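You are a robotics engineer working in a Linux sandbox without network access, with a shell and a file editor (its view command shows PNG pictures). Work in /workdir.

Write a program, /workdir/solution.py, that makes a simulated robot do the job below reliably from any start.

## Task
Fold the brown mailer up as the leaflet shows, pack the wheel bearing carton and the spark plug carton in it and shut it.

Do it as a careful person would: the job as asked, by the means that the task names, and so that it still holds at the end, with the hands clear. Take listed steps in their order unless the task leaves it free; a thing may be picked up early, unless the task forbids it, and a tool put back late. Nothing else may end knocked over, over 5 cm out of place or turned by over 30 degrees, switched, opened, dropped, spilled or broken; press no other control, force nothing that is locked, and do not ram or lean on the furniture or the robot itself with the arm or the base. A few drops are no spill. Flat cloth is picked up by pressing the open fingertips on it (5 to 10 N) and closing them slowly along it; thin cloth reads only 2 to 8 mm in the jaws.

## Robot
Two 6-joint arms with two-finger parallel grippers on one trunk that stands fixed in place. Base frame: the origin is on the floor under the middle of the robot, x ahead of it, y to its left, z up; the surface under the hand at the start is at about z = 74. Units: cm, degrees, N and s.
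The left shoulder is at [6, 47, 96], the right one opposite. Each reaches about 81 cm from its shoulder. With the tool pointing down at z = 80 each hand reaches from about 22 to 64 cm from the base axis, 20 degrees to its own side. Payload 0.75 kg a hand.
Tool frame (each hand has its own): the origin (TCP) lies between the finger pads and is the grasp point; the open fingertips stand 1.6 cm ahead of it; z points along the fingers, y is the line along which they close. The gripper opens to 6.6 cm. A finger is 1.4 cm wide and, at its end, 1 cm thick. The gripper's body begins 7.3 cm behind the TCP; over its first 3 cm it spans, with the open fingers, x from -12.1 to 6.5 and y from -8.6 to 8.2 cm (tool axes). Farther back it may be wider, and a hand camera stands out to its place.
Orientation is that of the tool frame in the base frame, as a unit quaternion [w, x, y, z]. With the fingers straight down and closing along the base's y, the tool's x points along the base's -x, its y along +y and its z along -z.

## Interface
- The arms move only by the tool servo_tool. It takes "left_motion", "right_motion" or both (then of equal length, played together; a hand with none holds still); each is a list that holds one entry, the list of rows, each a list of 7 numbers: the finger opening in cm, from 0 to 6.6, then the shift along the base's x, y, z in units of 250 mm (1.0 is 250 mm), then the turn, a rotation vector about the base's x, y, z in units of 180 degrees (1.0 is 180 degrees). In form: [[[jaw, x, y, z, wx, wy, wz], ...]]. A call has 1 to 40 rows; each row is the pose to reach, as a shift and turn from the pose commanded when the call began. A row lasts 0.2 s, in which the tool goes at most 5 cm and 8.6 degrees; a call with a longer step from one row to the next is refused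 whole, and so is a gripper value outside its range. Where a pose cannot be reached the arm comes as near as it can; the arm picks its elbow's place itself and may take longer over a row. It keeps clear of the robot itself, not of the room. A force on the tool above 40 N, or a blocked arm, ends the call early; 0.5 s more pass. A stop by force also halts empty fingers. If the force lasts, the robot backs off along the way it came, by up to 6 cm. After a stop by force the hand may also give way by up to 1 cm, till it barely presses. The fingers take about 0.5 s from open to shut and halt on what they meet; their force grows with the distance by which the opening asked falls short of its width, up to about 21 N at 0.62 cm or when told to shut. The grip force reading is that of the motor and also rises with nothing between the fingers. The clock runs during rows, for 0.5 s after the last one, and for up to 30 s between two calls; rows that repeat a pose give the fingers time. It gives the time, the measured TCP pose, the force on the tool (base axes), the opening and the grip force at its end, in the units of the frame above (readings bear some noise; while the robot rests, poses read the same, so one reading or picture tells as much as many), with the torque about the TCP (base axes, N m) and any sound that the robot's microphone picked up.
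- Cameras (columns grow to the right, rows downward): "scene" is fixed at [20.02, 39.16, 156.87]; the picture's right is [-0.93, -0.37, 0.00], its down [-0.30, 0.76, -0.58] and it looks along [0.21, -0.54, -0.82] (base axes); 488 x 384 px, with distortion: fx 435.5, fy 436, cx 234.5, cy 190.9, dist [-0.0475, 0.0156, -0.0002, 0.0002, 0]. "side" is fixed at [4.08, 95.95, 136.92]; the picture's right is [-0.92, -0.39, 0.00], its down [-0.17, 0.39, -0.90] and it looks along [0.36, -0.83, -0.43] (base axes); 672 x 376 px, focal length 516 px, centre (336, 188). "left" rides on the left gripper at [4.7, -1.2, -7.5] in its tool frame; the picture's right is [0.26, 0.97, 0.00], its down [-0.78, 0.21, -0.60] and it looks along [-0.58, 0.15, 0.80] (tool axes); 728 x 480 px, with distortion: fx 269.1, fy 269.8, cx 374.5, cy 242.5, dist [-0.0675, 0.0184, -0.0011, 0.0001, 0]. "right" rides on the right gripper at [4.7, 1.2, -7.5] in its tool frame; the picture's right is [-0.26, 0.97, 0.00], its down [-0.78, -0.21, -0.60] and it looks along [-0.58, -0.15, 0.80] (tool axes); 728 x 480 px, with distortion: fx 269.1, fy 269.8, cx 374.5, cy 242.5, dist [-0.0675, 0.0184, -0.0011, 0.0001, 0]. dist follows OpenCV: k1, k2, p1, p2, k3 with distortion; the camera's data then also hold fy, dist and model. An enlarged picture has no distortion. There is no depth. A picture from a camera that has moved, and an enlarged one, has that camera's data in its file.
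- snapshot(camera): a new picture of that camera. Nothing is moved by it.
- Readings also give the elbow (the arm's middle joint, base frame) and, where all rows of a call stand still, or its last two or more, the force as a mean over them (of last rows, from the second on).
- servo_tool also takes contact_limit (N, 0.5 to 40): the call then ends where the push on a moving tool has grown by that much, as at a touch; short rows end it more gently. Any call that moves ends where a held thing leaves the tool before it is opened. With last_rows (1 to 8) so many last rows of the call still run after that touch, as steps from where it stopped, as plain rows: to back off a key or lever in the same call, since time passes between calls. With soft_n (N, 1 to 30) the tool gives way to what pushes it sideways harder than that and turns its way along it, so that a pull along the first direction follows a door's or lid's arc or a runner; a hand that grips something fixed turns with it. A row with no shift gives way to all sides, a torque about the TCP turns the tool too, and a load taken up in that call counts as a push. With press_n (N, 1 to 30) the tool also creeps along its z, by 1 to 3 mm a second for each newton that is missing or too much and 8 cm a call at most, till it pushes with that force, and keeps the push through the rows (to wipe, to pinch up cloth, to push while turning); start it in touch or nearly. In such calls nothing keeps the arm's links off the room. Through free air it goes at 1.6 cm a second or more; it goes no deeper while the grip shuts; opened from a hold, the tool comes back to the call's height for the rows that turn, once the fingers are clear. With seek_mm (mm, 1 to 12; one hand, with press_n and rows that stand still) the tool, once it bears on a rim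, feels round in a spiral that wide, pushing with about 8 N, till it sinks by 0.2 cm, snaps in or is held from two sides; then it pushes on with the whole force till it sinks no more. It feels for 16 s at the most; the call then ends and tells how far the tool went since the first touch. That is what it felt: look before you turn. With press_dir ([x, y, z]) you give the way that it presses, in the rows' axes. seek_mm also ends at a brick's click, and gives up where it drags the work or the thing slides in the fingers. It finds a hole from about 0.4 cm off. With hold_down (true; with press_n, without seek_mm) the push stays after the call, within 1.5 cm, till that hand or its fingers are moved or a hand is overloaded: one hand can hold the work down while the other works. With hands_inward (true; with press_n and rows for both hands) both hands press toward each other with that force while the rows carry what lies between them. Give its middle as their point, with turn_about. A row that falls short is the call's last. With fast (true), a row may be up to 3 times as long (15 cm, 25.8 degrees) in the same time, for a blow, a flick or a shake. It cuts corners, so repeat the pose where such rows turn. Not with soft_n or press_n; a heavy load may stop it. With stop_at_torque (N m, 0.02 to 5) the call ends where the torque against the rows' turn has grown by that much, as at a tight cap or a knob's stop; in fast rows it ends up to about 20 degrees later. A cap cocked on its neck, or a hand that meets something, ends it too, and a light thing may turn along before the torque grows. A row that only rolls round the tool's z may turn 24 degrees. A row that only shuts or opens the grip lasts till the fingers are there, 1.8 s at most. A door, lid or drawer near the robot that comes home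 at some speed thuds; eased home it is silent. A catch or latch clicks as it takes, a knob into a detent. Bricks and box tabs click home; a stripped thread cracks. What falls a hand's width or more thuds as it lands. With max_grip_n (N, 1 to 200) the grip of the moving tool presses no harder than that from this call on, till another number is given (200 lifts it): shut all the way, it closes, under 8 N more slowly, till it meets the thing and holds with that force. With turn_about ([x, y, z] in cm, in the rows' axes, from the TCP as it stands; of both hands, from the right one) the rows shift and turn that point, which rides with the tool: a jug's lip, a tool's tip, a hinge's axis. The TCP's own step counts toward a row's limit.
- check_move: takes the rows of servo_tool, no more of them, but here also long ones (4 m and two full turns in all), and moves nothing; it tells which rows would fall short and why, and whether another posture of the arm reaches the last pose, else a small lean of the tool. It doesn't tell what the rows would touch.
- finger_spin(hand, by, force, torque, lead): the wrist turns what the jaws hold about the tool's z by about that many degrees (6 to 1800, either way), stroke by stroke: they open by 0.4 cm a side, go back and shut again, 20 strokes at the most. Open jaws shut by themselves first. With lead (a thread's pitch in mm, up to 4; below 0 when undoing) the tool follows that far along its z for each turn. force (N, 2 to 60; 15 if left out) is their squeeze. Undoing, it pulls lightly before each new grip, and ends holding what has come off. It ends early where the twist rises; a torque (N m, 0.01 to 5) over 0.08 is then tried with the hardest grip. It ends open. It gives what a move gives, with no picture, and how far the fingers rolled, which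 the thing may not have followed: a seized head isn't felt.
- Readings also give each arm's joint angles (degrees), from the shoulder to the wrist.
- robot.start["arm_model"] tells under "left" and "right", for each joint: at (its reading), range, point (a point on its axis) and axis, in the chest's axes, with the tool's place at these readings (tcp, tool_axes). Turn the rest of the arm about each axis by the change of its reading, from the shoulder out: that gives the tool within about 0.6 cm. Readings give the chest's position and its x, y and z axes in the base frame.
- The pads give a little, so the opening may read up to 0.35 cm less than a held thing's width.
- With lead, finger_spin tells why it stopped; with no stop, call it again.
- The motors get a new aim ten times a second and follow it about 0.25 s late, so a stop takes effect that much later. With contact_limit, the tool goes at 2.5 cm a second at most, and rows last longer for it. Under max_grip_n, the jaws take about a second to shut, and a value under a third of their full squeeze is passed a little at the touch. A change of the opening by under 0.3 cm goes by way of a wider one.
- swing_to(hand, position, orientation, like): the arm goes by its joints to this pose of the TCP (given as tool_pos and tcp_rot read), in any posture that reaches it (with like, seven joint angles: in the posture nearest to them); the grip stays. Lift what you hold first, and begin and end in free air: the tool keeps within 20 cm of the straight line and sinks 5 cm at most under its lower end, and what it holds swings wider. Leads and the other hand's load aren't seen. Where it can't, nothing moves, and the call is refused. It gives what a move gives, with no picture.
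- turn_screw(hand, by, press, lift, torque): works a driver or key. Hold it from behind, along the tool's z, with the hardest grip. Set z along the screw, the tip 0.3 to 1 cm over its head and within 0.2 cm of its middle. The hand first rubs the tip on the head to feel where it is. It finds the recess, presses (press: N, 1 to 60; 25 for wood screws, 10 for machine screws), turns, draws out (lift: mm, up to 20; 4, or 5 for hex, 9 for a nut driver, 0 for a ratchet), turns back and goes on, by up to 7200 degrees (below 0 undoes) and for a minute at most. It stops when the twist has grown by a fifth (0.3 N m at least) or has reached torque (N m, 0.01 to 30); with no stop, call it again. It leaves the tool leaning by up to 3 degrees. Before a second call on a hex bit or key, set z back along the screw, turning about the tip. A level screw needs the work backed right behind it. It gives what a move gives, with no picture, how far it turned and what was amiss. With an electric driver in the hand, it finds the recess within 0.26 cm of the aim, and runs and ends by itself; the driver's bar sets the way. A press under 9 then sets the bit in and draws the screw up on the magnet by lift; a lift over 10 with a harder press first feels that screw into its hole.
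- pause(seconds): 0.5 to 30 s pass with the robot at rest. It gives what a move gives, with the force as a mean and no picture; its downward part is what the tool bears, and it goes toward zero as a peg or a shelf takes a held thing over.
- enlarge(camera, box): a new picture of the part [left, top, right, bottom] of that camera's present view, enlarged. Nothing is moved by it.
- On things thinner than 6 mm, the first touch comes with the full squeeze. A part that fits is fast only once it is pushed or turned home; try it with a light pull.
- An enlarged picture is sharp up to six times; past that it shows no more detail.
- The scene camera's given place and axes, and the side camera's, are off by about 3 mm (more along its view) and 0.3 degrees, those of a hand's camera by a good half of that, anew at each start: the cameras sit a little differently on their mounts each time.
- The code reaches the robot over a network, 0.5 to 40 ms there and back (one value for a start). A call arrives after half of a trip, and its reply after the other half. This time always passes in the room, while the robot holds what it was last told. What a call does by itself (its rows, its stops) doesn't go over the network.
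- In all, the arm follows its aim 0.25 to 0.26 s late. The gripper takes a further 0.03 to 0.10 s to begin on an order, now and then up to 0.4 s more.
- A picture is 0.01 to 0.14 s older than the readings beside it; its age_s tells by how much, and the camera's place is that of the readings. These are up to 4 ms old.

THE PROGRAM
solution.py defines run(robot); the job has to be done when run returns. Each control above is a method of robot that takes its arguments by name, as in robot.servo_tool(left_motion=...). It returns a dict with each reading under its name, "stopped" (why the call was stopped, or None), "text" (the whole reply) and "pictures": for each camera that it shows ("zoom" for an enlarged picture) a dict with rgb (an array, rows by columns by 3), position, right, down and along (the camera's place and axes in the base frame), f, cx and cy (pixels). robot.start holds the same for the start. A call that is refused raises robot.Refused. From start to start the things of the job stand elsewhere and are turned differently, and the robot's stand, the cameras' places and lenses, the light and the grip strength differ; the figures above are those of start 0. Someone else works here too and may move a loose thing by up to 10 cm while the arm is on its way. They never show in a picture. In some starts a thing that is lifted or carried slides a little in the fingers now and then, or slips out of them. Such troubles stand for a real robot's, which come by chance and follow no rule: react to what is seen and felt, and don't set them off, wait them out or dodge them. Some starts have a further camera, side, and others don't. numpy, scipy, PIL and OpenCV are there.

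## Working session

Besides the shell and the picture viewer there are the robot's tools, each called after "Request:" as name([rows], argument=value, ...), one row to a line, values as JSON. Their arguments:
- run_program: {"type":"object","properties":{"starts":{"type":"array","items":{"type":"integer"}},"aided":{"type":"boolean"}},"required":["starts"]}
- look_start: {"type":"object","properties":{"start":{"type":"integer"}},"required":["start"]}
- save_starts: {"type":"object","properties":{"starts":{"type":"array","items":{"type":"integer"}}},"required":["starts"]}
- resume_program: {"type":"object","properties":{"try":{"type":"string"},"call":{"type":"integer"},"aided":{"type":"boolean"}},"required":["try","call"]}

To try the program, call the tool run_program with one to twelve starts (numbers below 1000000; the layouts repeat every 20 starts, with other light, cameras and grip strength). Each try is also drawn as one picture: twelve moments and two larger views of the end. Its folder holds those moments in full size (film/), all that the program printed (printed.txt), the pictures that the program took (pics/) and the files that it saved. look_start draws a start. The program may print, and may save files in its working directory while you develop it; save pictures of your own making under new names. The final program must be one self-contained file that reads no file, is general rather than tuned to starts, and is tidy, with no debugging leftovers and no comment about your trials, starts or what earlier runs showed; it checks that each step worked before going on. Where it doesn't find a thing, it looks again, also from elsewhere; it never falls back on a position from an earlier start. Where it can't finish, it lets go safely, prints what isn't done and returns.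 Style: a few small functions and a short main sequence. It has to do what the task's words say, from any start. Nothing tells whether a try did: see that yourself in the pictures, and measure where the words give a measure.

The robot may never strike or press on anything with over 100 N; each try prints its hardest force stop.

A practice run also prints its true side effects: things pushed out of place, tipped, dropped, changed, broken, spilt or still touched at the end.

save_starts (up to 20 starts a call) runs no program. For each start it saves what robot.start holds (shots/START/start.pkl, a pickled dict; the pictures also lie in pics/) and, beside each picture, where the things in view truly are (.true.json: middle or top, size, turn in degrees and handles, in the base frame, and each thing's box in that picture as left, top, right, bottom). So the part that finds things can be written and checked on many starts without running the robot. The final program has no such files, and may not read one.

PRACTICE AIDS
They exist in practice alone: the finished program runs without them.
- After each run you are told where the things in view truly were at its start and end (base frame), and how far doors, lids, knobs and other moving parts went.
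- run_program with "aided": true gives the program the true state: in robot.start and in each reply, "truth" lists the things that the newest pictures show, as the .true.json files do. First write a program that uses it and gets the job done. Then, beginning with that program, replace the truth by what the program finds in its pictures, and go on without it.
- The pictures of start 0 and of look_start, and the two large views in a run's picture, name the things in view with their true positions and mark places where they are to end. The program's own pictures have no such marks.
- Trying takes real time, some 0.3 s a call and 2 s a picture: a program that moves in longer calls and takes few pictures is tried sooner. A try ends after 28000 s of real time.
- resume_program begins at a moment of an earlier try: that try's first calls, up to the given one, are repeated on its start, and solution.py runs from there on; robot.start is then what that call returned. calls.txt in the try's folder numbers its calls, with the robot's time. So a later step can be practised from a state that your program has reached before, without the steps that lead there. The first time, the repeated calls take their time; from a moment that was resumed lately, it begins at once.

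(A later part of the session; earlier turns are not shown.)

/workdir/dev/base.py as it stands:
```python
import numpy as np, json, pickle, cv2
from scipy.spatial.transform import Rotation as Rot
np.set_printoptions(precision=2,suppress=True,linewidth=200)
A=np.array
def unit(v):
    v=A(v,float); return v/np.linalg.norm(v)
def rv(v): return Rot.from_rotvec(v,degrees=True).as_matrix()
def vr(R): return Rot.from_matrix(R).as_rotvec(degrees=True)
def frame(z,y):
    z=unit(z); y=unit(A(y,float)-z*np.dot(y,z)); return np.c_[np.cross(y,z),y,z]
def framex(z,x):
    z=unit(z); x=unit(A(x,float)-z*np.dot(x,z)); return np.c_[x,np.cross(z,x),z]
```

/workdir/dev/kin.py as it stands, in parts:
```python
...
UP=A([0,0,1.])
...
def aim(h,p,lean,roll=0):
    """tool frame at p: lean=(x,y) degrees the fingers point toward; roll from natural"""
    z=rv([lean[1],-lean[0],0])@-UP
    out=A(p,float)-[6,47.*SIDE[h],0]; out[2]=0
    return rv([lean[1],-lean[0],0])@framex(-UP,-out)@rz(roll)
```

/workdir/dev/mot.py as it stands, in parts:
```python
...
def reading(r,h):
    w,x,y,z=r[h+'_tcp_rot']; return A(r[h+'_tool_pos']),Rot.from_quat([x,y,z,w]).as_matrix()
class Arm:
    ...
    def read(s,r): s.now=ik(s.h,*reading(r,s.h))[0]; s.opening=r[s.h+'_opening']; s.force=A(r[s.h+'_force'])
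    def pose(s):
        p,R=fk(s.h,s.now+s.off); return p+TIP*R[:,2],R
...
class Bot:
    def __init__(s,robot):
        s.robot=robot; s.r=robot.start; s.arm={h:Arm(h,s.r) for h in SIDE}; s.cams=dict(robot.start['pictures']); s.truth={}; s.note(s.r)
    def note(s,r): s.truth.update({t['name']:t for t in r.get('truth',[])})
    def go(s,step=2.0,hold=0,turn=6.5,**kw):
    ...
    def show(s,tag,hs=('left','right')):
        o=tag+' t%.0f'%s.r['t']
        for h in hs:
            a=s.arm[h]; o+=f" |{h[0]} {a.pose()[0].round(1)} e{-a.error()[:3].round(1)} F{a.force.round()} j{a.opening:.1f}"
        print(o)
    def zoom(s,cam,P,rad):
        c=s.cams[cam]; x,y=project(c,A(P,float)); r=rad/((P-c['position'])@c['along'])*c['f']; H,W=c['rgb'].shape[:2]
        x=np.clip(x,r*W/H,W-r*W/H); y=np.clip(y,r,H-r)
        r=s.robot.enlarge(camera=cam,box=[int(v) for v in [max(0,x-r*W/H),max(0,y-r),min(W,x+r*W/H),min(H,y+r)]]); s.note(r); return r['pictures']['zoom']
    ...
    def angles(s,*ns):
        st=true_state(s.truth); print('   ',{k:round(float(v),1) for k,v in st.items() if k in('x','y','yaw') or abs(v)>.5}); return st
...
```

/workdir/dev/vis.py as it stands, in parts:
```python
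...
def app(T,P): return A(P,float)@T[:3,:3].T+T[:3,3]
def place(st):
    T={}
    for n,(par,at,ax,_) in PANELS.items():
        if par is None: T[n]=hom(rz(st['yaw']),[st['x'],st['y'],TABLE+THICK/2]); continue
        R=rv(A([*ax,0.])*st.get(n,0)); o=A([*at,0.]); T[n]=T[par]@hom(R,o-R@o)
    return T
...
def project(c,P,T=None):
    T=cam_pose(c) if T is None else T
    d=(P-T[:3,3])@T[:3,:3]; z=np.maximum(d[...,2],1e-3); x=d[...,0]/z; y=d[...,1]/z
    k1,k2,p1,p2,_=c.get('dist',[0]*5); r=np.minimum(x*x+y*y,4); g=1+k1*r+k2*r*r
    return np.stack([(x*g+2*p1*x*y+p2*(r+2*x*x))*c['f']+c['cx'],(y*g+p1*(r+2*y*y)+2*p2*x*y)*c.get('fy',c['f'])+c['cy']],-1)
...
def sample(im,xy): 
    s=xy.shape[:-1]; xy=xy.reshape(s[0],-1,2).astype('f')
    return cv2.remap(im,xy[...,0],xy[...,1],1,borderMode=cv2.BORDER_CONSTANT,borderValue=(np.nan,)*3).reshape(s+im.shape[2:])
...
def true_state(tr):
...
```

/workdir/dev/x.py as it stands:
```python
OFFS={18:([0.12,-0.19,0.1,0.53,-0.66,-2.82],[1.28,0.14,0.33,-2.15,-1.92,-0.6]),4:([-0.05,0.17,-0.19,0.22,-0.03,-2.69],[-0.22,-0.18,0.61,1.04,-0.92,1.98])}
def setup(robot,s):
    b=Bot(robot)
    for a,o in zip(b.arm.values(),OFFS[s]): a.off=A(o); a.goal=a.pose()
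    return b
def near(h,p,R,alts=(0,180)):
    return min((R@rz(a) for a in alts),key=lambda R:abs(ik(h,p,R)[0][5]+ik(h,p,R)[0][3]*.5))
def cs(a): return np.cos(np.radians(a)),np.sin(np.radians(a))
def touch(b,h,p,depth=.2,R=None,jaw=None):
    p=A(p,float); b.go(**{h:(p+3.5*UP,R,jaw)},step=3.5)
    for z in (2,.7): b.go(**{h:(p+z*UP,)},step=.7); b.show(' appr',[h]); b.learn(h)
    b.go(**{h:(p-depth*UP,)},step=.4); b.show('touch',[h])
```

```bash
cd /workdir && cat dev/vis.py dev/e5.py mk.sh mont.py
```

```text
TABLE=74.0; THICK=0.16
def mirror(half): return half+[(-u,v) for u,v in half[::-1]]
PANELS={'base':(None,(0,0),(1,0),mirror([(8.58,-4.6),(8.58,4.6)])),
 'front':('base',(0,-4.6),(-1,0),mirror([(0.01,-9.4),(0.6,-9.6),(0.95,-10.0),(1.08,-10.45),(8.34,-10.45),(8.34,-4.6)])),
 'back':('base',(0,4.6),(1,0),mirror([(8.34,4.6),(8.34,10.5)])),
 'lid':('back',(0,10.5),(1,0),mirror([(7.77,10.5),(7.77,19.45)])),
 'tuck':('lid',(0,19.45),(1,0),mirror([(7.36,19.45),(7.36,22.6),(7.18,23.5),(6.7,24.2),(6.0,24.65),(5.2,24.8)]))}
for s,k in ((1,'R'),(-1,'L')):
    for n,par,u,poly in (('outer','base',8.58,[(8.58,-4.65),(14.47,-4.65),(14.47,4.65),(8.58,4.65)]),
        ('top','outer'+k,14.47,[(14.47,-4.38),(14.96,-4.36),(14.96,4.36),(14.47,4.38)]),
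        ('inner','top'+k,14.96,[(14.96,-4.36),(20.62,-4.08),(20.62,4.08),(14.96,4.36)]),
        ('fear','front',8.34,[(8.34,-10.3),(10.0,-10.22),(12.47,-8.75),(12.47,-5.2),(12.05,-4.8),(8.34,-4.8)]),
        ('bear','back',8.34,[(8.34,4.8),(12.05,4.8),(12.47,5.2),(12.47,8.75),(10.0,10.22),(8.34,10.3)]),
        ('wing','lid',7.77,[(7.77,10.7),(8.6,10.85),(9.5,11.2),(10.3,11.7),(11.2,12.4),(12.0,13.3),(12.82,14.45),(12.82,17.15),(7.77,18.95)])):
        PANELS[n+k]=(par,(s*u,0),(0,-s),[(s*a,b) for a,b in poly][::s])
def hom(R,p):
    T=np.eye(4); T[:3,:3]=R; T[:3,3]=p; return T
def app(T,P): return A(P,float)@T[:3,:3].T+T[:3,3]
def place(st):
    T={}
    for n,(par,at,ax,_) in PANELS.items():
        if par is None: T[n]=hom(rz(st['yaw']),[st['x'],st['y'],TABLE+THICK/2]); continue
        R=rv(A([*ax,0.])*st.get(n,0)); o=A([*at,0.]); T[n]=T[par]@hom(R,o-R@o)
    return T
def cam_pose(c): return hom(np.c_[c['right'],c['down'],c['along']],c['position'])
def project(c,P,T=None):
    T=cam_pose(c) if T is None else T
    d=(P-T[:3,3])@T[:3,:3]; z=np.maximum(d[...,2],1e-3); x=d[...,0]/z; y=d[...,1]/z
    k1,k2,p1,p2,_=c.get('dist',[0]*5); r=np.minimum(x*x+y*y,4); g=1+k1*r+k2*r*r
    return np.stack([(x*g+2*p1*x*y+p2*(r+2*x*x))*c['f']+c['cx'],(y*g+p1*(r+2*y*y)+2*p2*x*y)*c.get('fy',c['f'])+c['cy']],-1)
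def outline(n,step=0.5):
    poly=A(PANELS[n][3],float); P=[];D=[]
    for a,b in zip(poly,np.roll(poly,-1,0)):
        L=np.linalg.norm(b-a); k=max(1,int(round(L/step)))
        for t in (np.arange(k)+.5)/k: P.append([*(a+t*(b-a)),0]); D.append([*((b-a)/L),0])
    return A(P),A(D)
EDGES={n:outline(n) for n in PANELS}
def cardness(rgb):
    f=cv2.GaussianBlur(rgb.astype('f'),(0,0),0.7); return (f[...,0]-0.6*f[...,1]-0.4*f[...,2])/(f.sum(-1)+40)
def sample(im,xy): 
    s=xy.shape[:-1]; xy=xy.reshape(s[0],-1,2).astype('f')
    return cv2.remap(im,xy[...,0],xy[...,1],1,borderMode=cv2.BORDER_CONSTANT,borderValue=(np.nan,)*3).reshape(s+im.shape[2:])
def draw(c,st,T=None,sc=2):
    im=cv2.resize(c['rgb'][...,::-1],None,fx=sc,fy=sc,interpolation=cv2.INTER_CUBIC)
    for n,M in place(st).items():
        for p in project(c,app(M,EDGES[n][0]),T): 
            if np.abs(p).max()<1e4: cv2.circle(im,tuple(((p+.5)*sc).astype(int)),1,(0,0,255),-1)
    return im
from scipy.optimize import least_squares
FINGER=A([(sx*x,y,z) for sx in(-1,1) for x,y,z in((.5,0,1.6),(.5,.13,1.6),(2.1,.45,-3.6),(2.1,2.55,-3.6),(2.9,.6,-5.3),(2.9,2.8,-5.3),(2.3,.6,-7.0),(2.3,2.8,-7.0))])
def mount(h):
    s=SIDE[h]; x=unit([.256*s,.9667,0]); z=unit([-.5765,.153*s,.8025]); return hom(frame(z,np.cross(z,x)),[4.7,-1.25*s,-7.56])
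def finger_mask(c,h,jaw):
    m=np.zeros(c['rgb'].shape[:2],np.uint8)
    for s in(-1,1):
        P=(FINGER+[0,jaw/2,0])*[1,s,1]; P=P[P[:,2]>-6]
        P=np.concatenate([a+(P-a)*t for a in P for t in(0,.33,.66)])
        cv2.fillConvexPoly(m,cv2.convexHull(project(c,P,mount(h)).astype(np.int32)),1)
    return cv2.dilate(m,np.ones((9,9),np.uint8))>0
def silhouette(c,T,st):
    """model edge points on the outer contour: panel, local point, pixel, outward normal"""
    H,W=c['rgb'].shape[:2]; m=np.zeros((2*H,2*W),np.uint8); M=place(st); out=[]
    for n in PANELS:
        poly=A(PANELS[n][3],float); Q=np.concatenate([poly+(np.roll(poly,-1,0)-poly)*t for t in np.arange(6)/6],1).reshape(-1,2)
        P=app(M[n],np.c_[Q,Q[:,0]*0]); P=P[(P-T[:3,3])@T[:3,2]>1]
        if len(P)>2: cv2.fillPoly(m,[np.round((project(c,P,T)+.25)*2*8).astype(np.int32)],1,shift=3)
    m=m.astype('f')
    for n in PANELS:
        P,D=EDGES[n]; best=None
        for side in(-1,1):
            L=P+[0,0,side*THICK/2]; a=project(c,app(M[n],L),T)
            if best is None:
                d=project(c,app(M[n],L+D*.05),T)-a; d/=np.linalg.norm(d,axis=1)[:,None]+1e-9; N=np.c_[d[:,1],-d[:,0]]
                o=project(c,app(M[n],L+np.c_[D[:,1],-D[:,0],D[:,2]]*.05),T)-a; N*=np.sign((o*N).sum(1))[:,None]
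                best=(L,a)
            else:
                k=((a-best[1])*N).sum(1)[:,None]>0; L=np.where(k,L,best[0]); a=np.where(k,a,best[1])
        e=sample(m,np.nan_to_num((a[:,None]+N[:,None]*A([2,4,6])[:,None]+.25)*2)).max(1)
        ok=(e==0)&((app(M[n],L)-T[:3,3])@T[:3,2]>3)
        out+=[(n,L[ok],a[ok],N[ok])]
    return out
def match(v,T,st,reach):
    res=[]; t=np.arange(-reach-3,reach+3.1,1.0)
    for n,L,a,N in silhouette(v['pic'],T,st):
        if not len(L): continue
        pr=sample(v['card'],a[:,None]+N[:,None]*t[:,None])
        g=(pr[:,1:-5]+pr[:,2:-4]-pr[:,4:-2]-pr[:,5:-1])/2
        g=np.nan_to_num(g); i=np.argmax(g*(1-.4*(t[3:-3]/reach)**2),1); k=np.arange(len(i)); j=np.clip(i,1,g.shape[1]-2)
        den=g[k,j-1]-2*g[k,j]+g[k,j+1]; off=t[3:-3][j]+np.clip((g[k,j-1]-g[k,j+1])/2/np.minimum(den,-1e-6),-1,1)
        ok=(g[k,i]>.025)&(i==j)&np.isfinite(pr[:,len(t)//2])
        if ok.any(): res.append((n,L[ok],(a+N*off[:,None])[ok],N[ok]))
    return res
def view(pic,h=None,jaw=0):
    card=cardness(pic['rgb'])
    if h: card[finger_mask(pic,h,jaw)]=np.nan
    return dict(pic=pic,card=card,h=h)
def fit(views,model,x,sigma,reaches=(30,20,12,6,3)):
    x=A(x,float); x0=x.copy()
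    for reach in reaches:
        st,Ts=model(x); ms=[match(v,T,st,reach) for v,T in zip(views,Ts)]
        def resid(x):
            st,Ts=model(x); M=place(st); r=[np.zeros(0)]
            for v,T,m in zip(views,Ts,ms):
                if m: r.append(((project(v['pic'],np.concatenate([app(M[n],L) for n,L,_,_ in m]),T)-np.concatenate([k[2] for k in m]))*np.concatenate([k[3] for k in m])).sum(1))
            return np.concatenate(r)
        r=resid(x); J=np.stack([(resid(x+d*sigma*1e-3)-r)*1e3 for d in np.eye(len(x))],1); dx=np.zeros(len(x))
        for it in range(12):
            sc=max(reach/6,.6)*max(1,3-it*.4); w=.15/(1+((r+J@dx)/sc)**2)/max(1,sc)**2
            Hs=J.T*w@J+np.eye(len(x)); dx=-np.linalg.solve(Hs,J.T@(w*r)+(x-x0)/sigma)
        x=x+dx*sigma
    r=resid(x)
    return x,dict(n=len(r),inl=int((abs(r)<1).sum()),rms=np.sqrt(np.mean(np.minimum(r*r,1))) if len(r) else 9,sd=np.sqrt(np.diag(np.linalg.inv(Hs)))*sigma)
def true_state(tr):
    m=tr['brown mailer']; yaw=np.radians(m['yaw']); 
    names={'front wall':'front','back wall':'back','lid':'lid','tuck flap':'tuck'}
    for s,k in(('left','L'),('right','R')): names.update({f'{s} {a}':b+k for a,b in(('outer wall','outer'),('wall top','top'),('inner wall','inner'),('front ear','fear'),('back ear','bear'),('lid wing','wing'))})
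    st=dict(x=m['centre'][0],y=m['centre'][1],yaw=m['yaw']); piv=[]
    for n,t in tr.items():
        k=names.get(n[13:])
        if k: st[k]=t['now']; piv.append((k,t['pivot']))
    mid={'front':(0,-4.6),'back':(0,4.6),'lid':(0,10.5),'tuck':(0,19.46)}
    for s,k in((1,'R'),(-1,'L')): mid.update({'outer'+k:(8.58*s,0),'top'+k:(14.47*s,0),'inner'+k:(14.96*s,0),'fear'+k:(8.34*s,-7.59),'bear'+k:(8.34*s,7.6),'wing'+k:(7.77*s,14.88)})
    def f(x):
        M=place({**st,'x':x[0],'y':x[1],'yaw':x[2]}); return np.r_[x[0]-st['x'],x[1]-st['y'],(x[2]-st['yaw'])*.1,np.ravel([app(M[k],[*mid[k],0])[:2]-p[:2] for k,p in piv])]
    x=least_squares(f,[st['x'],st['y'],st['yaw']],loss='cauchy',f_scale=.1).x
    st.update(x=x[0],y=x[1],yaw=x[2]); return st
def run(robot):
    b=setup(robot,18); st=b.angles(); M=place(st)['base']; W=lambda u,v,z:app(M,[u,v,z-THICK/2]); D=lambda *d:M[:3,:3]@d
    p=W(-2,-2,3); touch(b,'left',W(-2,-2,0),.3,aim('left',p,(5,-5)),0); a=b.arm['right']
    for tilt,grip,v0,edge,nm in ((8,5,2.5,20.62,'R'),(35,5,2.5,20.62,'R')):
        b.zoom('scene',W(0,0,0),20); st=b.angles(); M=place(st)['base']; jaw=5
        c,s=cs(tilt); p=W(edge,v0,3); R=near('right',p,frame(D(-s,0,-c),D(1,0,0))); sg=np.sign(R[:,1]@D(1,0,0))
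        o=-R[:,1]*sg*jaw/2
        def rep(t):
            p,Q=a.pose(); f=p+Q[:,1]*sg*a.opening/2; st=true_state(b.truth); f=app(np.linalg.inv(place(st)['base']),f)+[0,0,.08]
            print(t,'t%.0f'%b.r['t'],f,a.opening,b.r['right_finger_force'],a.force,st['outerR'],st['topR'],st['innerR'])
        touch(b,'right',W(edge+.2,v0,0)+o,.0,R,jaw); rep('down')
        b.go(right=(W(edge+.2,v0,0.05)+o,),step=.2); rep('flip')
        b.go(right=(None,None,0),max_grip_n=grip); rep('shut')
        for z in (.05,.1,.15,.2,.3,.4,.5,.7,1):
            b.go(right=(W(edge+.2,v0,z)+o,),step=.1); rep(z)
            if z in(.05,.2,.4): b.note(robot.enlarge(camera='right',box=[270,150,430,255]))
        b.go(right=(None,None,5)); b.go(right=(W(edge,v0,6),))
#!/bin/bash
cd /workdir; (for f in "$@"; do cat dev/$f.py; done) > solution.py; python3 -m py_compile solution.py
import sys,glob,cv2,numpy as np,os
# mont.py [run] pattern cols width [start end]
a=sys.argv[1:]
run=sorted(glob.glob('/workdir/runs/*'),key=lambda s:int(os.path.basename(s).split('_')[0]))[-1] if a[0]=='-' else glob.glob(f'/workdir/runs/{a[0]}_*')[0]
fs=sorted(f for p in a[1].split(',') for f in glob.glob(f'{run}/{p}.png')+glob.glob(f'{run}/{p}.jpg')); fs=[f for f in fs if '/000_' not in f]
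cols=int(a[2]);W=int(a[3])
if len(a)>4: fs=eval('fs['+a[4]+']')
ims=[]
for f in fs:
    im=cv2.imread(f); s=min(W/im.shape[1],W*.79/im.shape[0]); im=cv2.resize(im,None,fx=s,fy=s,interpolation=cv2.INTER_AREA if s<1 else cv2.INTER_CUBIC)
    cv2.putText(im,os.path.basename(f)[:-4],(4,16),0,.5,(0,255,255),1); ims.append(im)
H=max(i.shape[0] for i in ims)
out=np.zeros((H*((len(ims)+cols-1)//cols),W*cols,3),np.uint8)
for k,i in enumerate(ims): out[k//cols*H:k//cols*H+i.shape[0],k%cols*W:k%cols*W+i.shape[1]]=i[:,:W]
cv2.imwrite('/workdir/pics/m.png',out); print(run,len(fs),out.shape)
```

View /workdir/start0/pics/000_scene.png

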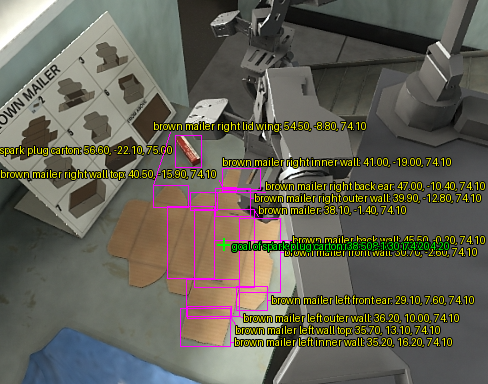

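```bash
cd /workdir && cat > top.py <<'E'
import sys,pickle,json,glob
exec(open('dev/base.py').read());exec(open('dev/kin.py').read());exec(open('dev/vis.py').read())
ims=[]
for s in map(int,sys.argv[1:]):
    d=pickle.load(open(f'shots/{s}/start.pkl','rb')); sc=4
    X,Y=np.meshgrid(np.arange(80,5,-1/sc),np.arange(50,-50,-1/sc),indexing='ij'); P=np.stack([X,Y,X*0+74],-1); out=np.zeros(X.shape+(3,))
    for cam in('side','scene'):
        if cam in d['pictures']:
            c=d['pictures'][cam]; im=sample(c['rgb'].astype('f'),project(c,P)); out=np.where(np.isfinite(im),im,out)
    im=np.ascontiguousarray(out[...,::-1]).astype('u1')
    for x in range(10,80,10): cv2.line(im,(0,(80-x)*sc),(8,(80-x)*sc),(0,255,255)); cv2.putText(im,str(x),(9,(80-x)*sc+4),0,.35,(0,255,255))
    for y in range(-40,50,20): cv2.putText(im,str(y),((50-y)*sc-8,10),0,.35,(0,255,255))
    cv2.putText(im,f's{s}',(350,290),0,.6,(0,0,255),2); ims.append(im)
while len(ims)%4: ims.append(ims[0]*0)
cv2.imwrite('pics/m.png',np.vstack([np.hstack(ims[i:i+4]) for i in range(0,len(ims),4)]))
E
python3 top.py 0 1 2 3 4 5 6 7 8 9 10 11 12 13 14 15 16 17 18 19; cat shots/18/pics/000_scene.true.json | head -c 1800
```

```text
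{"time_s": 0.0, "things": [{"name": "brown mailer", "centre": [33.3, -0.6, 74.1], "size": [17.1, 9.2, 0.2], "yaw": -94.0, "tilt": 0, "foot_top_z": [74.0, 74.2], "box": [258, 213, 351, 282]}, {"name": "wheel bearing carton", "centre": [47.2, -22.3, 74.8], "size": [4.3, 4.3, 1.6], "yaw": 144.0, "tilt": 0, "foot_top_z": [74.0, 75.6], "box": [172, 207, 194, 227]}, {"name": "brown mailer inside", "top": [33.7, -0.6, 74.2], "size": [13.2, 6.6], "yaw": -94.0}, {"name": "spark plug carton", "centre": [37.2, -27.0, 75.0], "size": [8.8, 2.2, 2.0], "yaw": 60.0, "tilt": 0, "foot_top_z": [74.0, 76.0], "box": [200, 172, 215, 203]}, {"name": "brown mailer back wall", "centre": [40.8, -1.1, 74.1], "moves": "turns", "axis": [-0.07, -1.0, 0.0], "pivot": [37.9, -0.9, 74.1], "now": -0.0, "shut_open": [90.0, 0.0], "box": [236, 231, 316, 297]}, {"name": "brown mailer left outer wall", "centre": [34.0, 10.9, 74.1], "moves": "turns", "axis": [1.0, -0.07, 0.0], "pivot": [33.8, 7.9, 74.1], "now": -0.0, "shut_open": [90.0, 0.0], "box": [317, 260, 375, 303]}, {"name": "brown mailer left back ear", "centre": [41.3, 9.2, 74.1], "handles": [[41.0, 10.6, 74.1]], "moves": "turns", "axis": [1.0, -0.07, 0.0], "pivot": [41.4, 7.2, 74.1], "now": 0.0, "shut_open": [90.0, 0.0], "box": [293, 281, 330, 307]}, {"name": "brown mailer right inner wall", "centre": [32.1, -18.4, 74.1], "handles": [[31.9, -20.6, 74.1]], "moves": "turns", "axis": [-1.0, 0.07, 0.0], "pivot": [32.3, -15.5, 74.1], "now": -0.0, "shut_open": [90.0, 0.0], "box": [227, 186, 272, 213]}, {"name": "brown mailer front wall", "centre": [25.8, -0.1, 74.1], "moves": "turns", "axis": [0.07, 1.0, 0.0], "pivot": [28.7, -0.3, 74.1], "now": 0.0, "shut_open": [90.0, 0.0], "box": [293, 203, 371, 259]}, {"name": "brown mailer left wall top", "centre": [34
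```

View /workdir/pics/m.png

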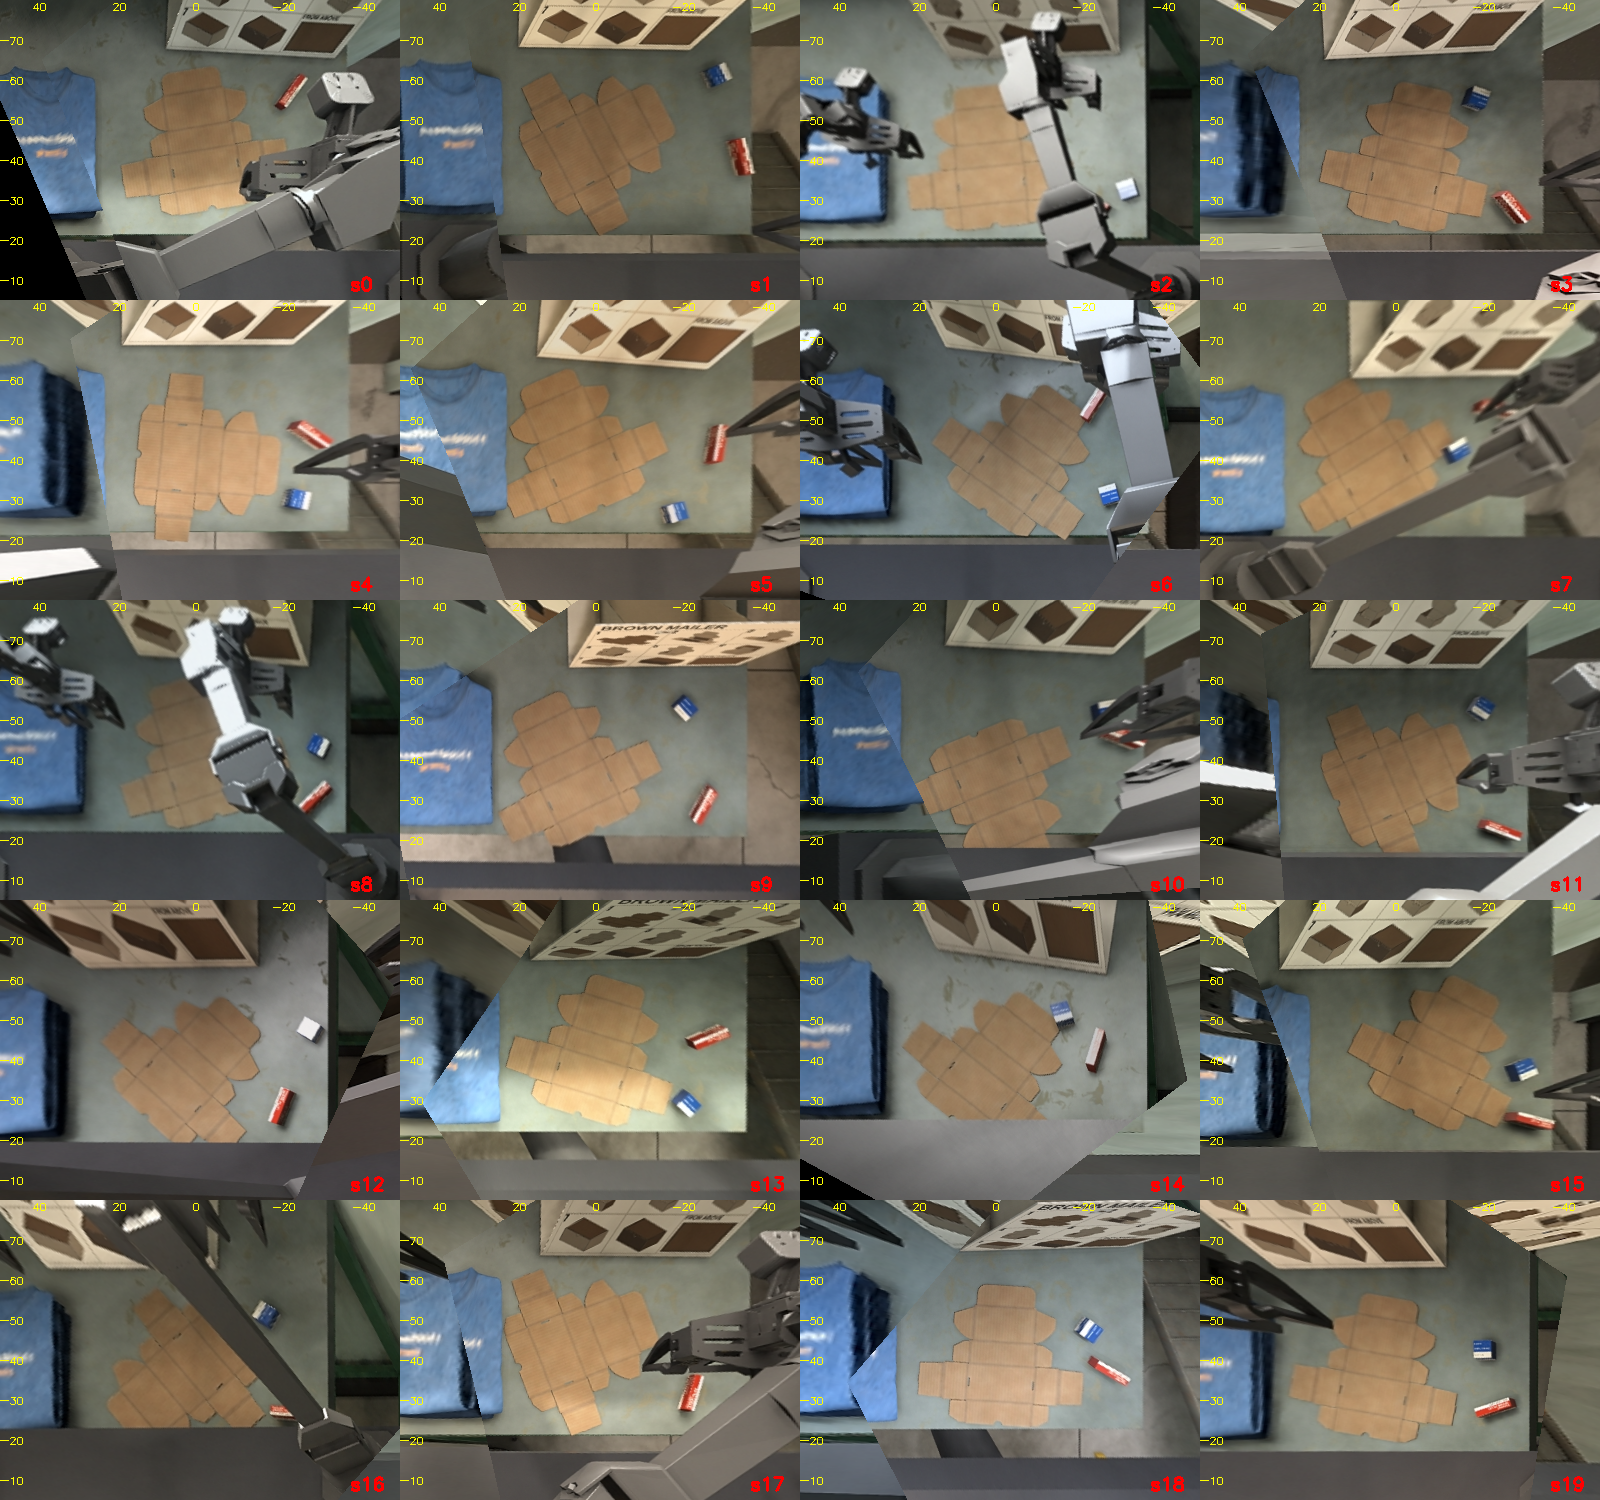

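```bash
cd /workdir && cat runs/010_start18/printed.txt | cut -c1-150 | head -70; python3 mont.py 010 'pics/*' 4 400
```

```text
    {'x': 33.3, 'y': -0.6, 'yaw': -93.7}
 appr t4 |l [31.   2.  75.9] e[-0.4  0.5 -0.1] F[ 0. -2.  5.] j0.0
 appr t5 |l [31.1  2.1 74.4] e[-0.3  0.6 -0.3] F[-6. 12.  6.] j0.0
touch t7 |l [31.7  1.  74.3] e[ 0.3 -0.6  0.8] F[-6. 10. 10.] j0.0
    {'x': 33.5, 'y': -1.0, 'yaw': -93.5}
 appr t11 |r [ 25.7 -11.3  76.3] e[-0.2 -0.3 -0.1] F[4. 4. 5.] j5.0
 appr t12 |r [ 25.4 -11.4  74.8] e[-0.5 -0.4 -0.2] F[-3. -4.  5.] j5.0
touch t13 |r [ 25.6 -11.3  74.4] e[-0.2 -0.2  0.1] F[-6. -9. 14.] j5.0
shut t19 |r [ 25.6 -11.4  74.4] e[-0.2 -0.4  0.1] F[ -8. -13.  16.] j4.7
3.8
r 0.3 t20 |r [ 25.7 -11.5  74.4] e[-0.2 -0.5 -0.3] F[-2. -3. -8.] j3.5
    {'x': 33.6, 'y': -1.2, 'yaw': -93.6}
r 1 t22 |r [ 26.2 -10.8  75.4] e[0.3 0.1 0. ] F[-2. -4. -7.] j0.1
    {'x': 33.6, 'y': -1.2, 'yaw': -93.6}
r 2 t24 |r [ 26.1 -10.8  76.2] e[ 0.3 -0.1 -0.1] F[-1. -4. -8.] j0.0
    {'x': 33.6, 'y': -1.2, 'yaw': -93.5}
r 3 t26 |r [ 26.2 -10.4  77.3] e[ 0.3  0.  -0.1] F[-1. -3. -9.] j0.0
    {'x': 33.6, 'y': -1.2, 'yaw': -93.5}
    {'x': 33.6, 'y': -1.2, 'yaw': -93.5}
    {'x': 33.6, 'y': -1.2, 'yaw': -93.5}
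 appr t31 |r [ 26.3 -11.   76.5] e[0.4 0.2 0.2] F[3. 3. 4.] j5.0
 appr t32 |r [ 26.  -11.3  75. ] e[ 0.  -0.1 -0. ] F[3. 4. 5.] j5.0
touch t33 |r [ 25.7 -11.5  74.4] e[-0.2 -0.3  0.1] F[-3. -6. 12.] j5.0
shut t39 |r [ 25.7 -12.2  74.2] e[-0.2 -1.  -0. ] F[ -3. -15.  26.] j3.3
9.4
r 0.3 t40 |r [ 25.7 -12.2  74.2] e[-0.3 -1.  -0.4] F[ 3.  0. -6.] j2.3
    {'x': 33.6, 'y': -1.2, 'yaw': -93.9}
r 1 t42 |r [ 25.9 -11.3  75.2] e[-0.1 -0.2 -0.1] F[-0. -2. -9.] j0.0
    {'x': 33.6, 'y': -1.2, 'yaw': -94.2}
r 2 t44 |r [ 25.9 -11.2  76.2] e[-0.  -0.2 -0.2] F[-1. -4. -9.] j0.0
    {'x': 33.6, 'y': -1.2, 'yaw': -94.2}
r 3 t46 |r [ 26.  -10.8  77.1] e[-0.  -0.2 -0.2] F[-1. -4. -8.] j0.0
    {'x': 33.6, 'y': -1.2, 'yaw': -94.2}
    {'x': 33.6, 'y': -1.2, 'yaw': -94.2}
    {'x': 33.6, 'y': -1.2, 'yaw': -94.2}
 appr t51 |r [ 34.6 -19.9  76.4] e[-0.1  0.1  0.1] F[4. 3. 5.] j5.0
 appr t52 |r [ 34.7 -19.9  75. ] e[-0.  0. -0.] F[2. 3. 4.] j5.0
touch t53 |r [ 34.8 -20.2  74.3] e[ 0.  -0.2  0.1] F[ 0. -1. 10.] j5.0
shut t59 |r [ 34.8 -20.6  74.2] e[ 0.  -0.6 -0. ] F[-2. -8. 16.] j4.0
3.8
r 0.3 t60 |r [ 34.6 -20.5  74.5] e[-0.1 -0.5 -0.1] F[ 8.  6. -6.] j2.8
    {'x': 33.6, 'y': -1.2, 'yaw': -94.2}
r 1 t62 |r [ 34.7 -20.1  75.3] e[-0.1 -0.2 -0.1] F[-3. -3. -8.] j0.0
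    {'x': 33.6, 'y': -1.2, 'yaw': -94.2}
r 2 t64 |r [ 34.7 -19.9  76.2] e[-0.1 -0.2 -0.1] F[-3. -2. -8.] j0.0
    {'x': 33.6, 'y': -1.2, 'yaw': -94.2}
r 3 t66 |r [ 34.8 -19.6  77.2] e[-0.  -0.2 -0.2] F[-3. -4. -8.] j0.0
    {'x': 33.6, 'y': -1.2, 'yaw': -94.2}
    {'x': 33.6, 'y': -1.2, 'yaw': -94.2}
/workdir/runs/010_start18 24 (1896, 1600, 3)
```

View /workdir/pics/m.png

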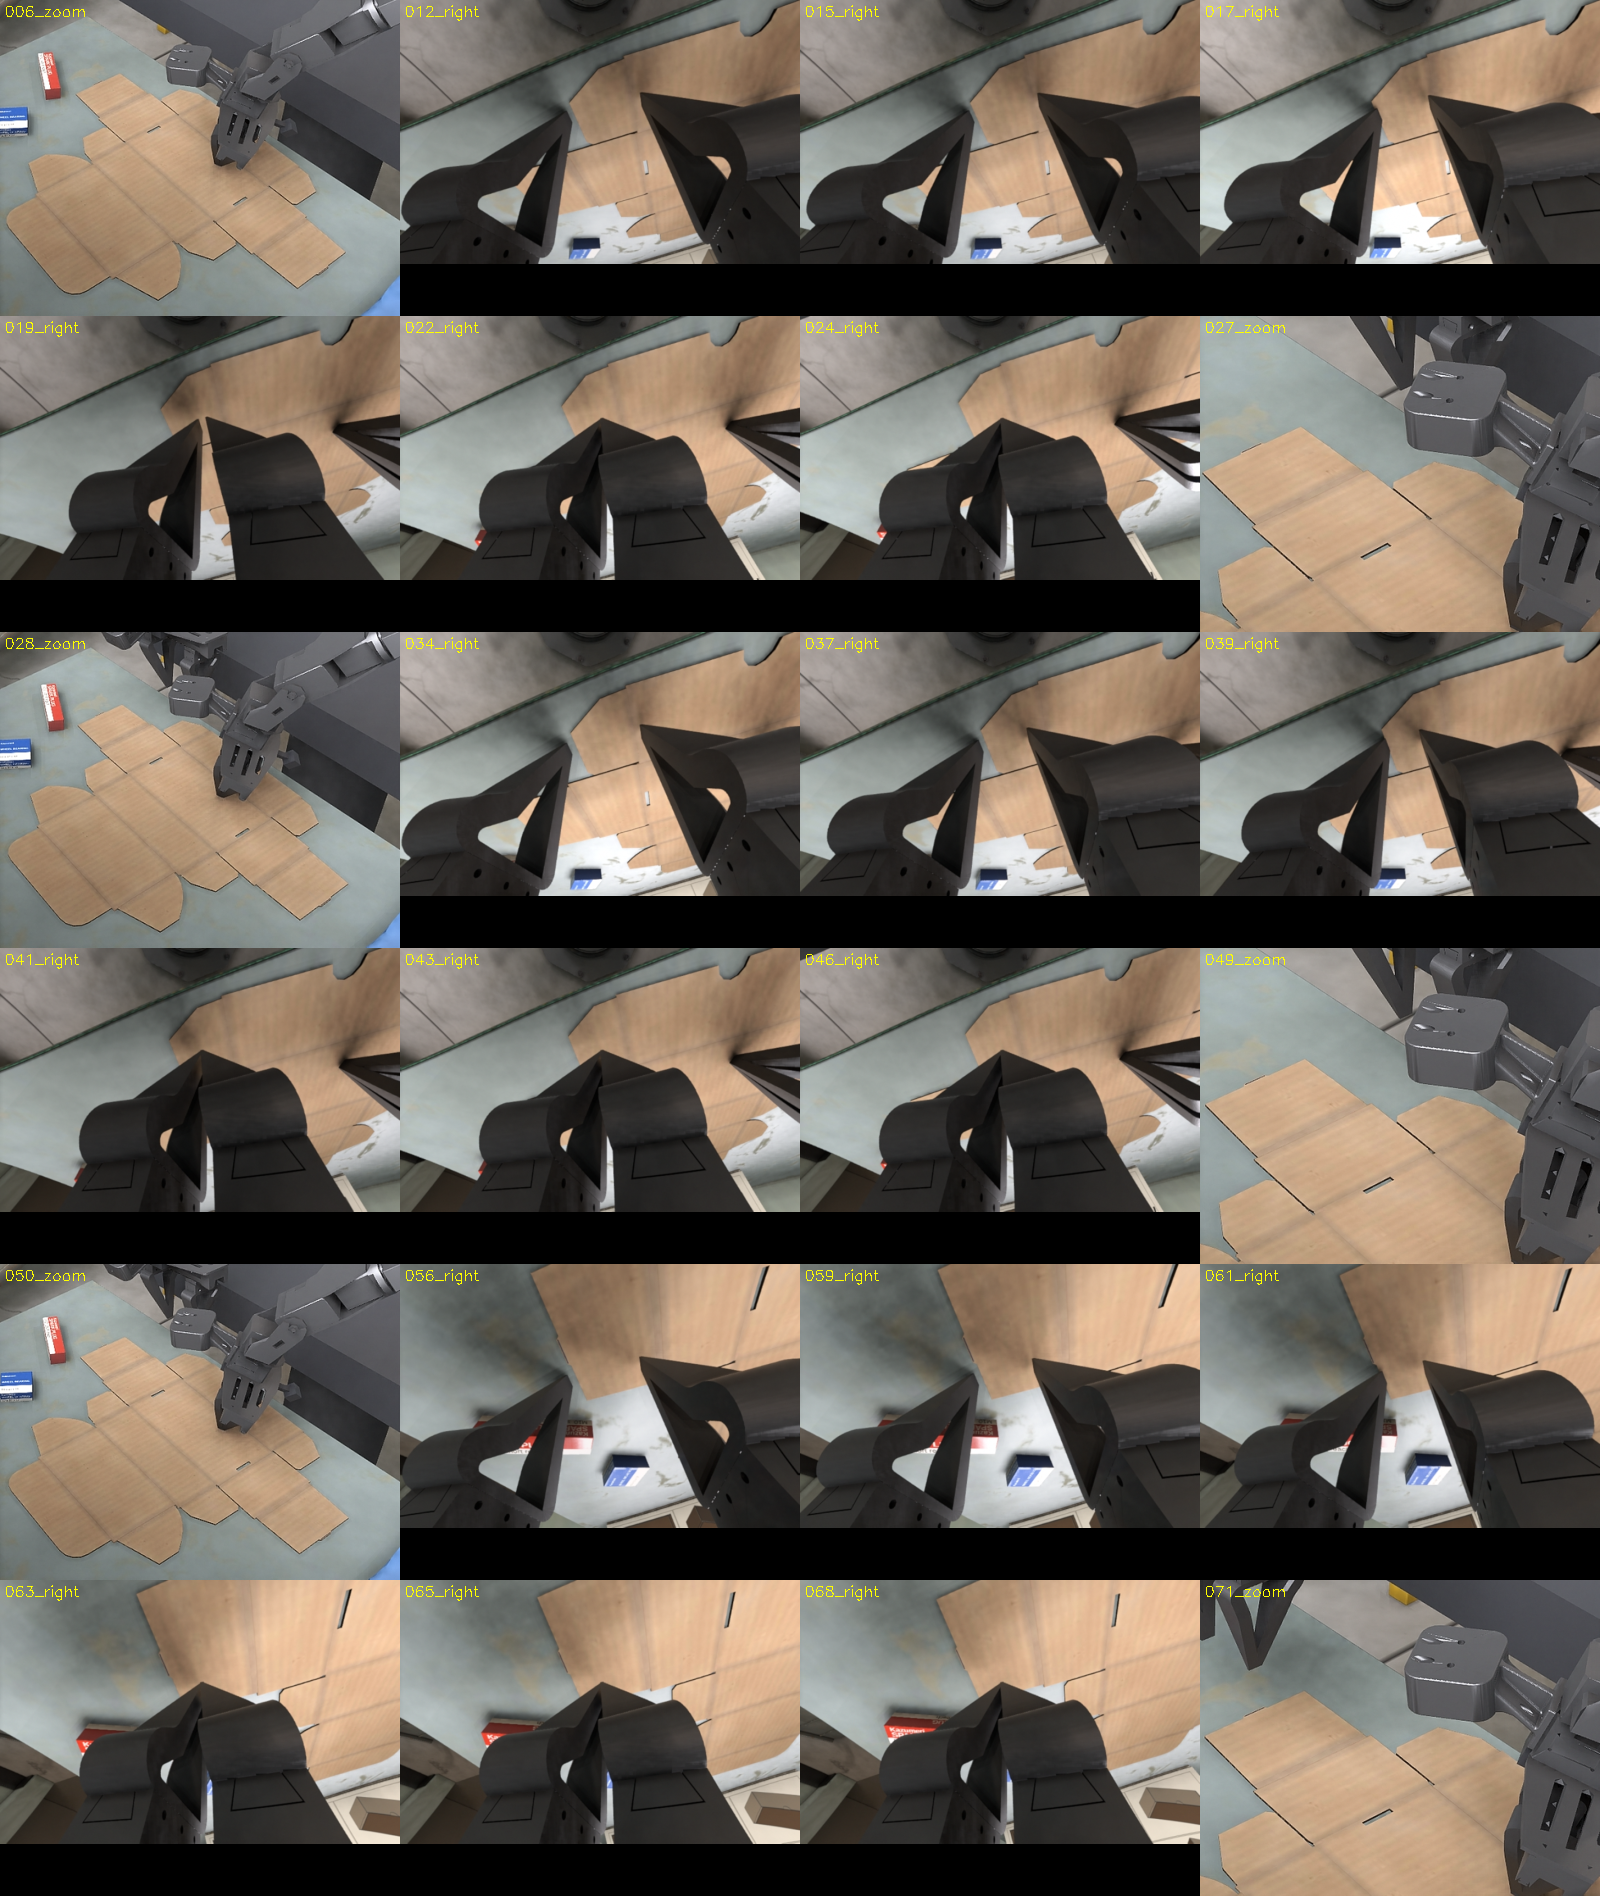

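```bash
cd /workdir && cat >> dev/x.py <<'E'
def which(robot):
    m=[t for t in robot.start['truth'] if t['name']=='brown mailer'][0]; return 18 if abs(m['yaw']+94)<2 else 4
def raw(b,h,rows,**kw):
    """rows of (jaw, shift) without feed-forward"""
    a=b.arm[h]; b.r=b.robot.servo_tool(**{h+'_motion':[[[float(j),*(A(d,float)/25).tolist(),0,0,0] for j,d in rows]]},**kw); b.note(b.r)
    for x in b.arm.values(): x.read(b.r)
    a.cmd=(a.cmd[0]+rows[-1][1],a.cmd[1]); a.jaw=rows[-1][0]
    if b.r['stopped']: print('STOP',b.r['stopped']); a.cmd=reading(b.r,h)
    a.goal=a.pose(); a.q=a.now.copy()
E
cat > dev/e6.py <<'E'
def sweep(b):
    a=b.arm['right']; first=True
    for hold,tilt,mode in ((0,3,'a'),(0,3,'b'),(0,20,'a'),(0,20,'b'),(1,3,'a'),(1,3,'c'),(1,20,'a'),(1,20,'c')):
        b.zoom('scene',A([33,0,74.]),20); st=b.angles(); M=place(st)['base']; W=lambda u,v,z:app(M,[u,v,z-THICK/2]); D=lambda *d:M[:3,:3]@d
        if hold and b.arm['left'].pose()[0][2]>76:
            p=W(-2,0,3); touch(b,'left',W(-2,0,0),.3,aim('left',p,(0,0)),0)
            b.zoom('scene',A([33,0,74.]),20); st=b.angles(); M=place(st)['base']
        jaw=6.; edge=20.62; v0=2.5
        c,s=cs(tilt); p=W(edge,v0,3); R=near('right',p,frame(D(-s,0,-c),D(1,0,0))); sg=np.sign(R[:,1]@D(1,0,0)); o=-R[:,1]*sg*jaw/2
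        def tipz(): p,Q=a.pose(); return p+Q[:,1]*sg*a.opening/2
        def rep(t):
            st=true_state(b.truth); f=app(np.linalg.inv(place(st)['base']),tipz())+[0,0,.08]
            print(' ',t,'t%.0f'%b.r['t'],f,a.opening,b.r['right_finger_force'],a.force.round(),st['outerR'],st['topR'],st['innerR'],'y%.2f'%st['y'])
        print('==',hold,tilt,mode)
        touch(b,'right',W(edge+(.3 if tilt<5 else .1),v0,0)+o,.25,R,jaw); rep('down'); z0=tipz()[2]
        raw(b,'right',[(jaw,.2*UP)]); zs=[tipz()[2]]
        for i in range(20):
            raw(b,'right',[(jaw,.04*UP)]); zs.append(tipz()[2])
            if first: rep(i)
            if a.force[2]<-4.5 or zs[-1]>z0+.08: break
        print(A(zs)*100-z0*100); first=False; rep('free')
        raw(b,'right',[(jaw-.6,0*UP),(jaw-1.2,0*UP)]); b.note(b.robot.enlarge(camera='right',box=[200,130,500,330])); rep('push')
        if mode=='a': raw(b,'right',[(jaw-1.2-.4*k,.3*k*UP) for k in range(1,5)])
        if mode=='b': raw(b,'right',[(jaw-1.2-2*k,.6*k*UP) for k in range(1,3)])
        if mode=='c': raw(b,'right',[(jaw-1.2,.3*k*UP) for k in range(1,3)])
        rep('lift'); b.note(b.robot.enlarge(camera='right',box=[200,130,500,330])); rep('lift')
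        b.go(right=(W(edge+2,v0,4)+o,None,jaw))
def over(b):
    st=b.angles(); M=place(st)['base']; W=lambda u,v,z:app(M,[u,v,z-THICK/2]); D=lambda *d:M[:3,:3]@d
    p=W(0,6,0); touch(b,'right',p,.25,aim('right',p,(0,0)),0)
    for k in range(1,5):
        b.go(right=(p+[0,-5*k,-.25],),step=.8); b.show('drag',['right']); b.zoom('scene',A([40,-15,74.]),28); st=b.angles()
    b.go(right=(p+[0,-20,6],)); M=place(st)['base']
    p=W(0,-3,0); touch(b,'left',p,.2,aim('left',p,(12,-24)),0)
    b.zoom('scene',A([40,-15,74.]),28); st=b.angles(); M=place(st)['base']
    p=W(0,28,0); R=aim('right',p,(0,35),0); R=near('right',p,framex(R[:,2],-UP),(0,))
    b.go(right=[(W(0,28,6),R),(W(0,28,-1.5),),(W(0,23.3,-1.5),)],step=3)
    for v,z in ((23,0),(23,1),(22.5,3),(22,6),(21,9),(19,12)):
        b.go(right=(W(0,v,z),),step=1); b.zoom('scene',A([40,-25,78.]),22); b.show('up',['right']); b.angles()
    b.go(right=[(W(0,23,3),),(W(0,29,2),)]); b.zoom('scene',A([40,-25,78.]),22); b.angles()
def run(robot):
    s=which(robot); b=setup(robot,s)
    (sweep if s==18 else over)(b)
    print('\n'*1500)
E
./mk.sh base kin vis mot x e6
```

```text
(no output)
```

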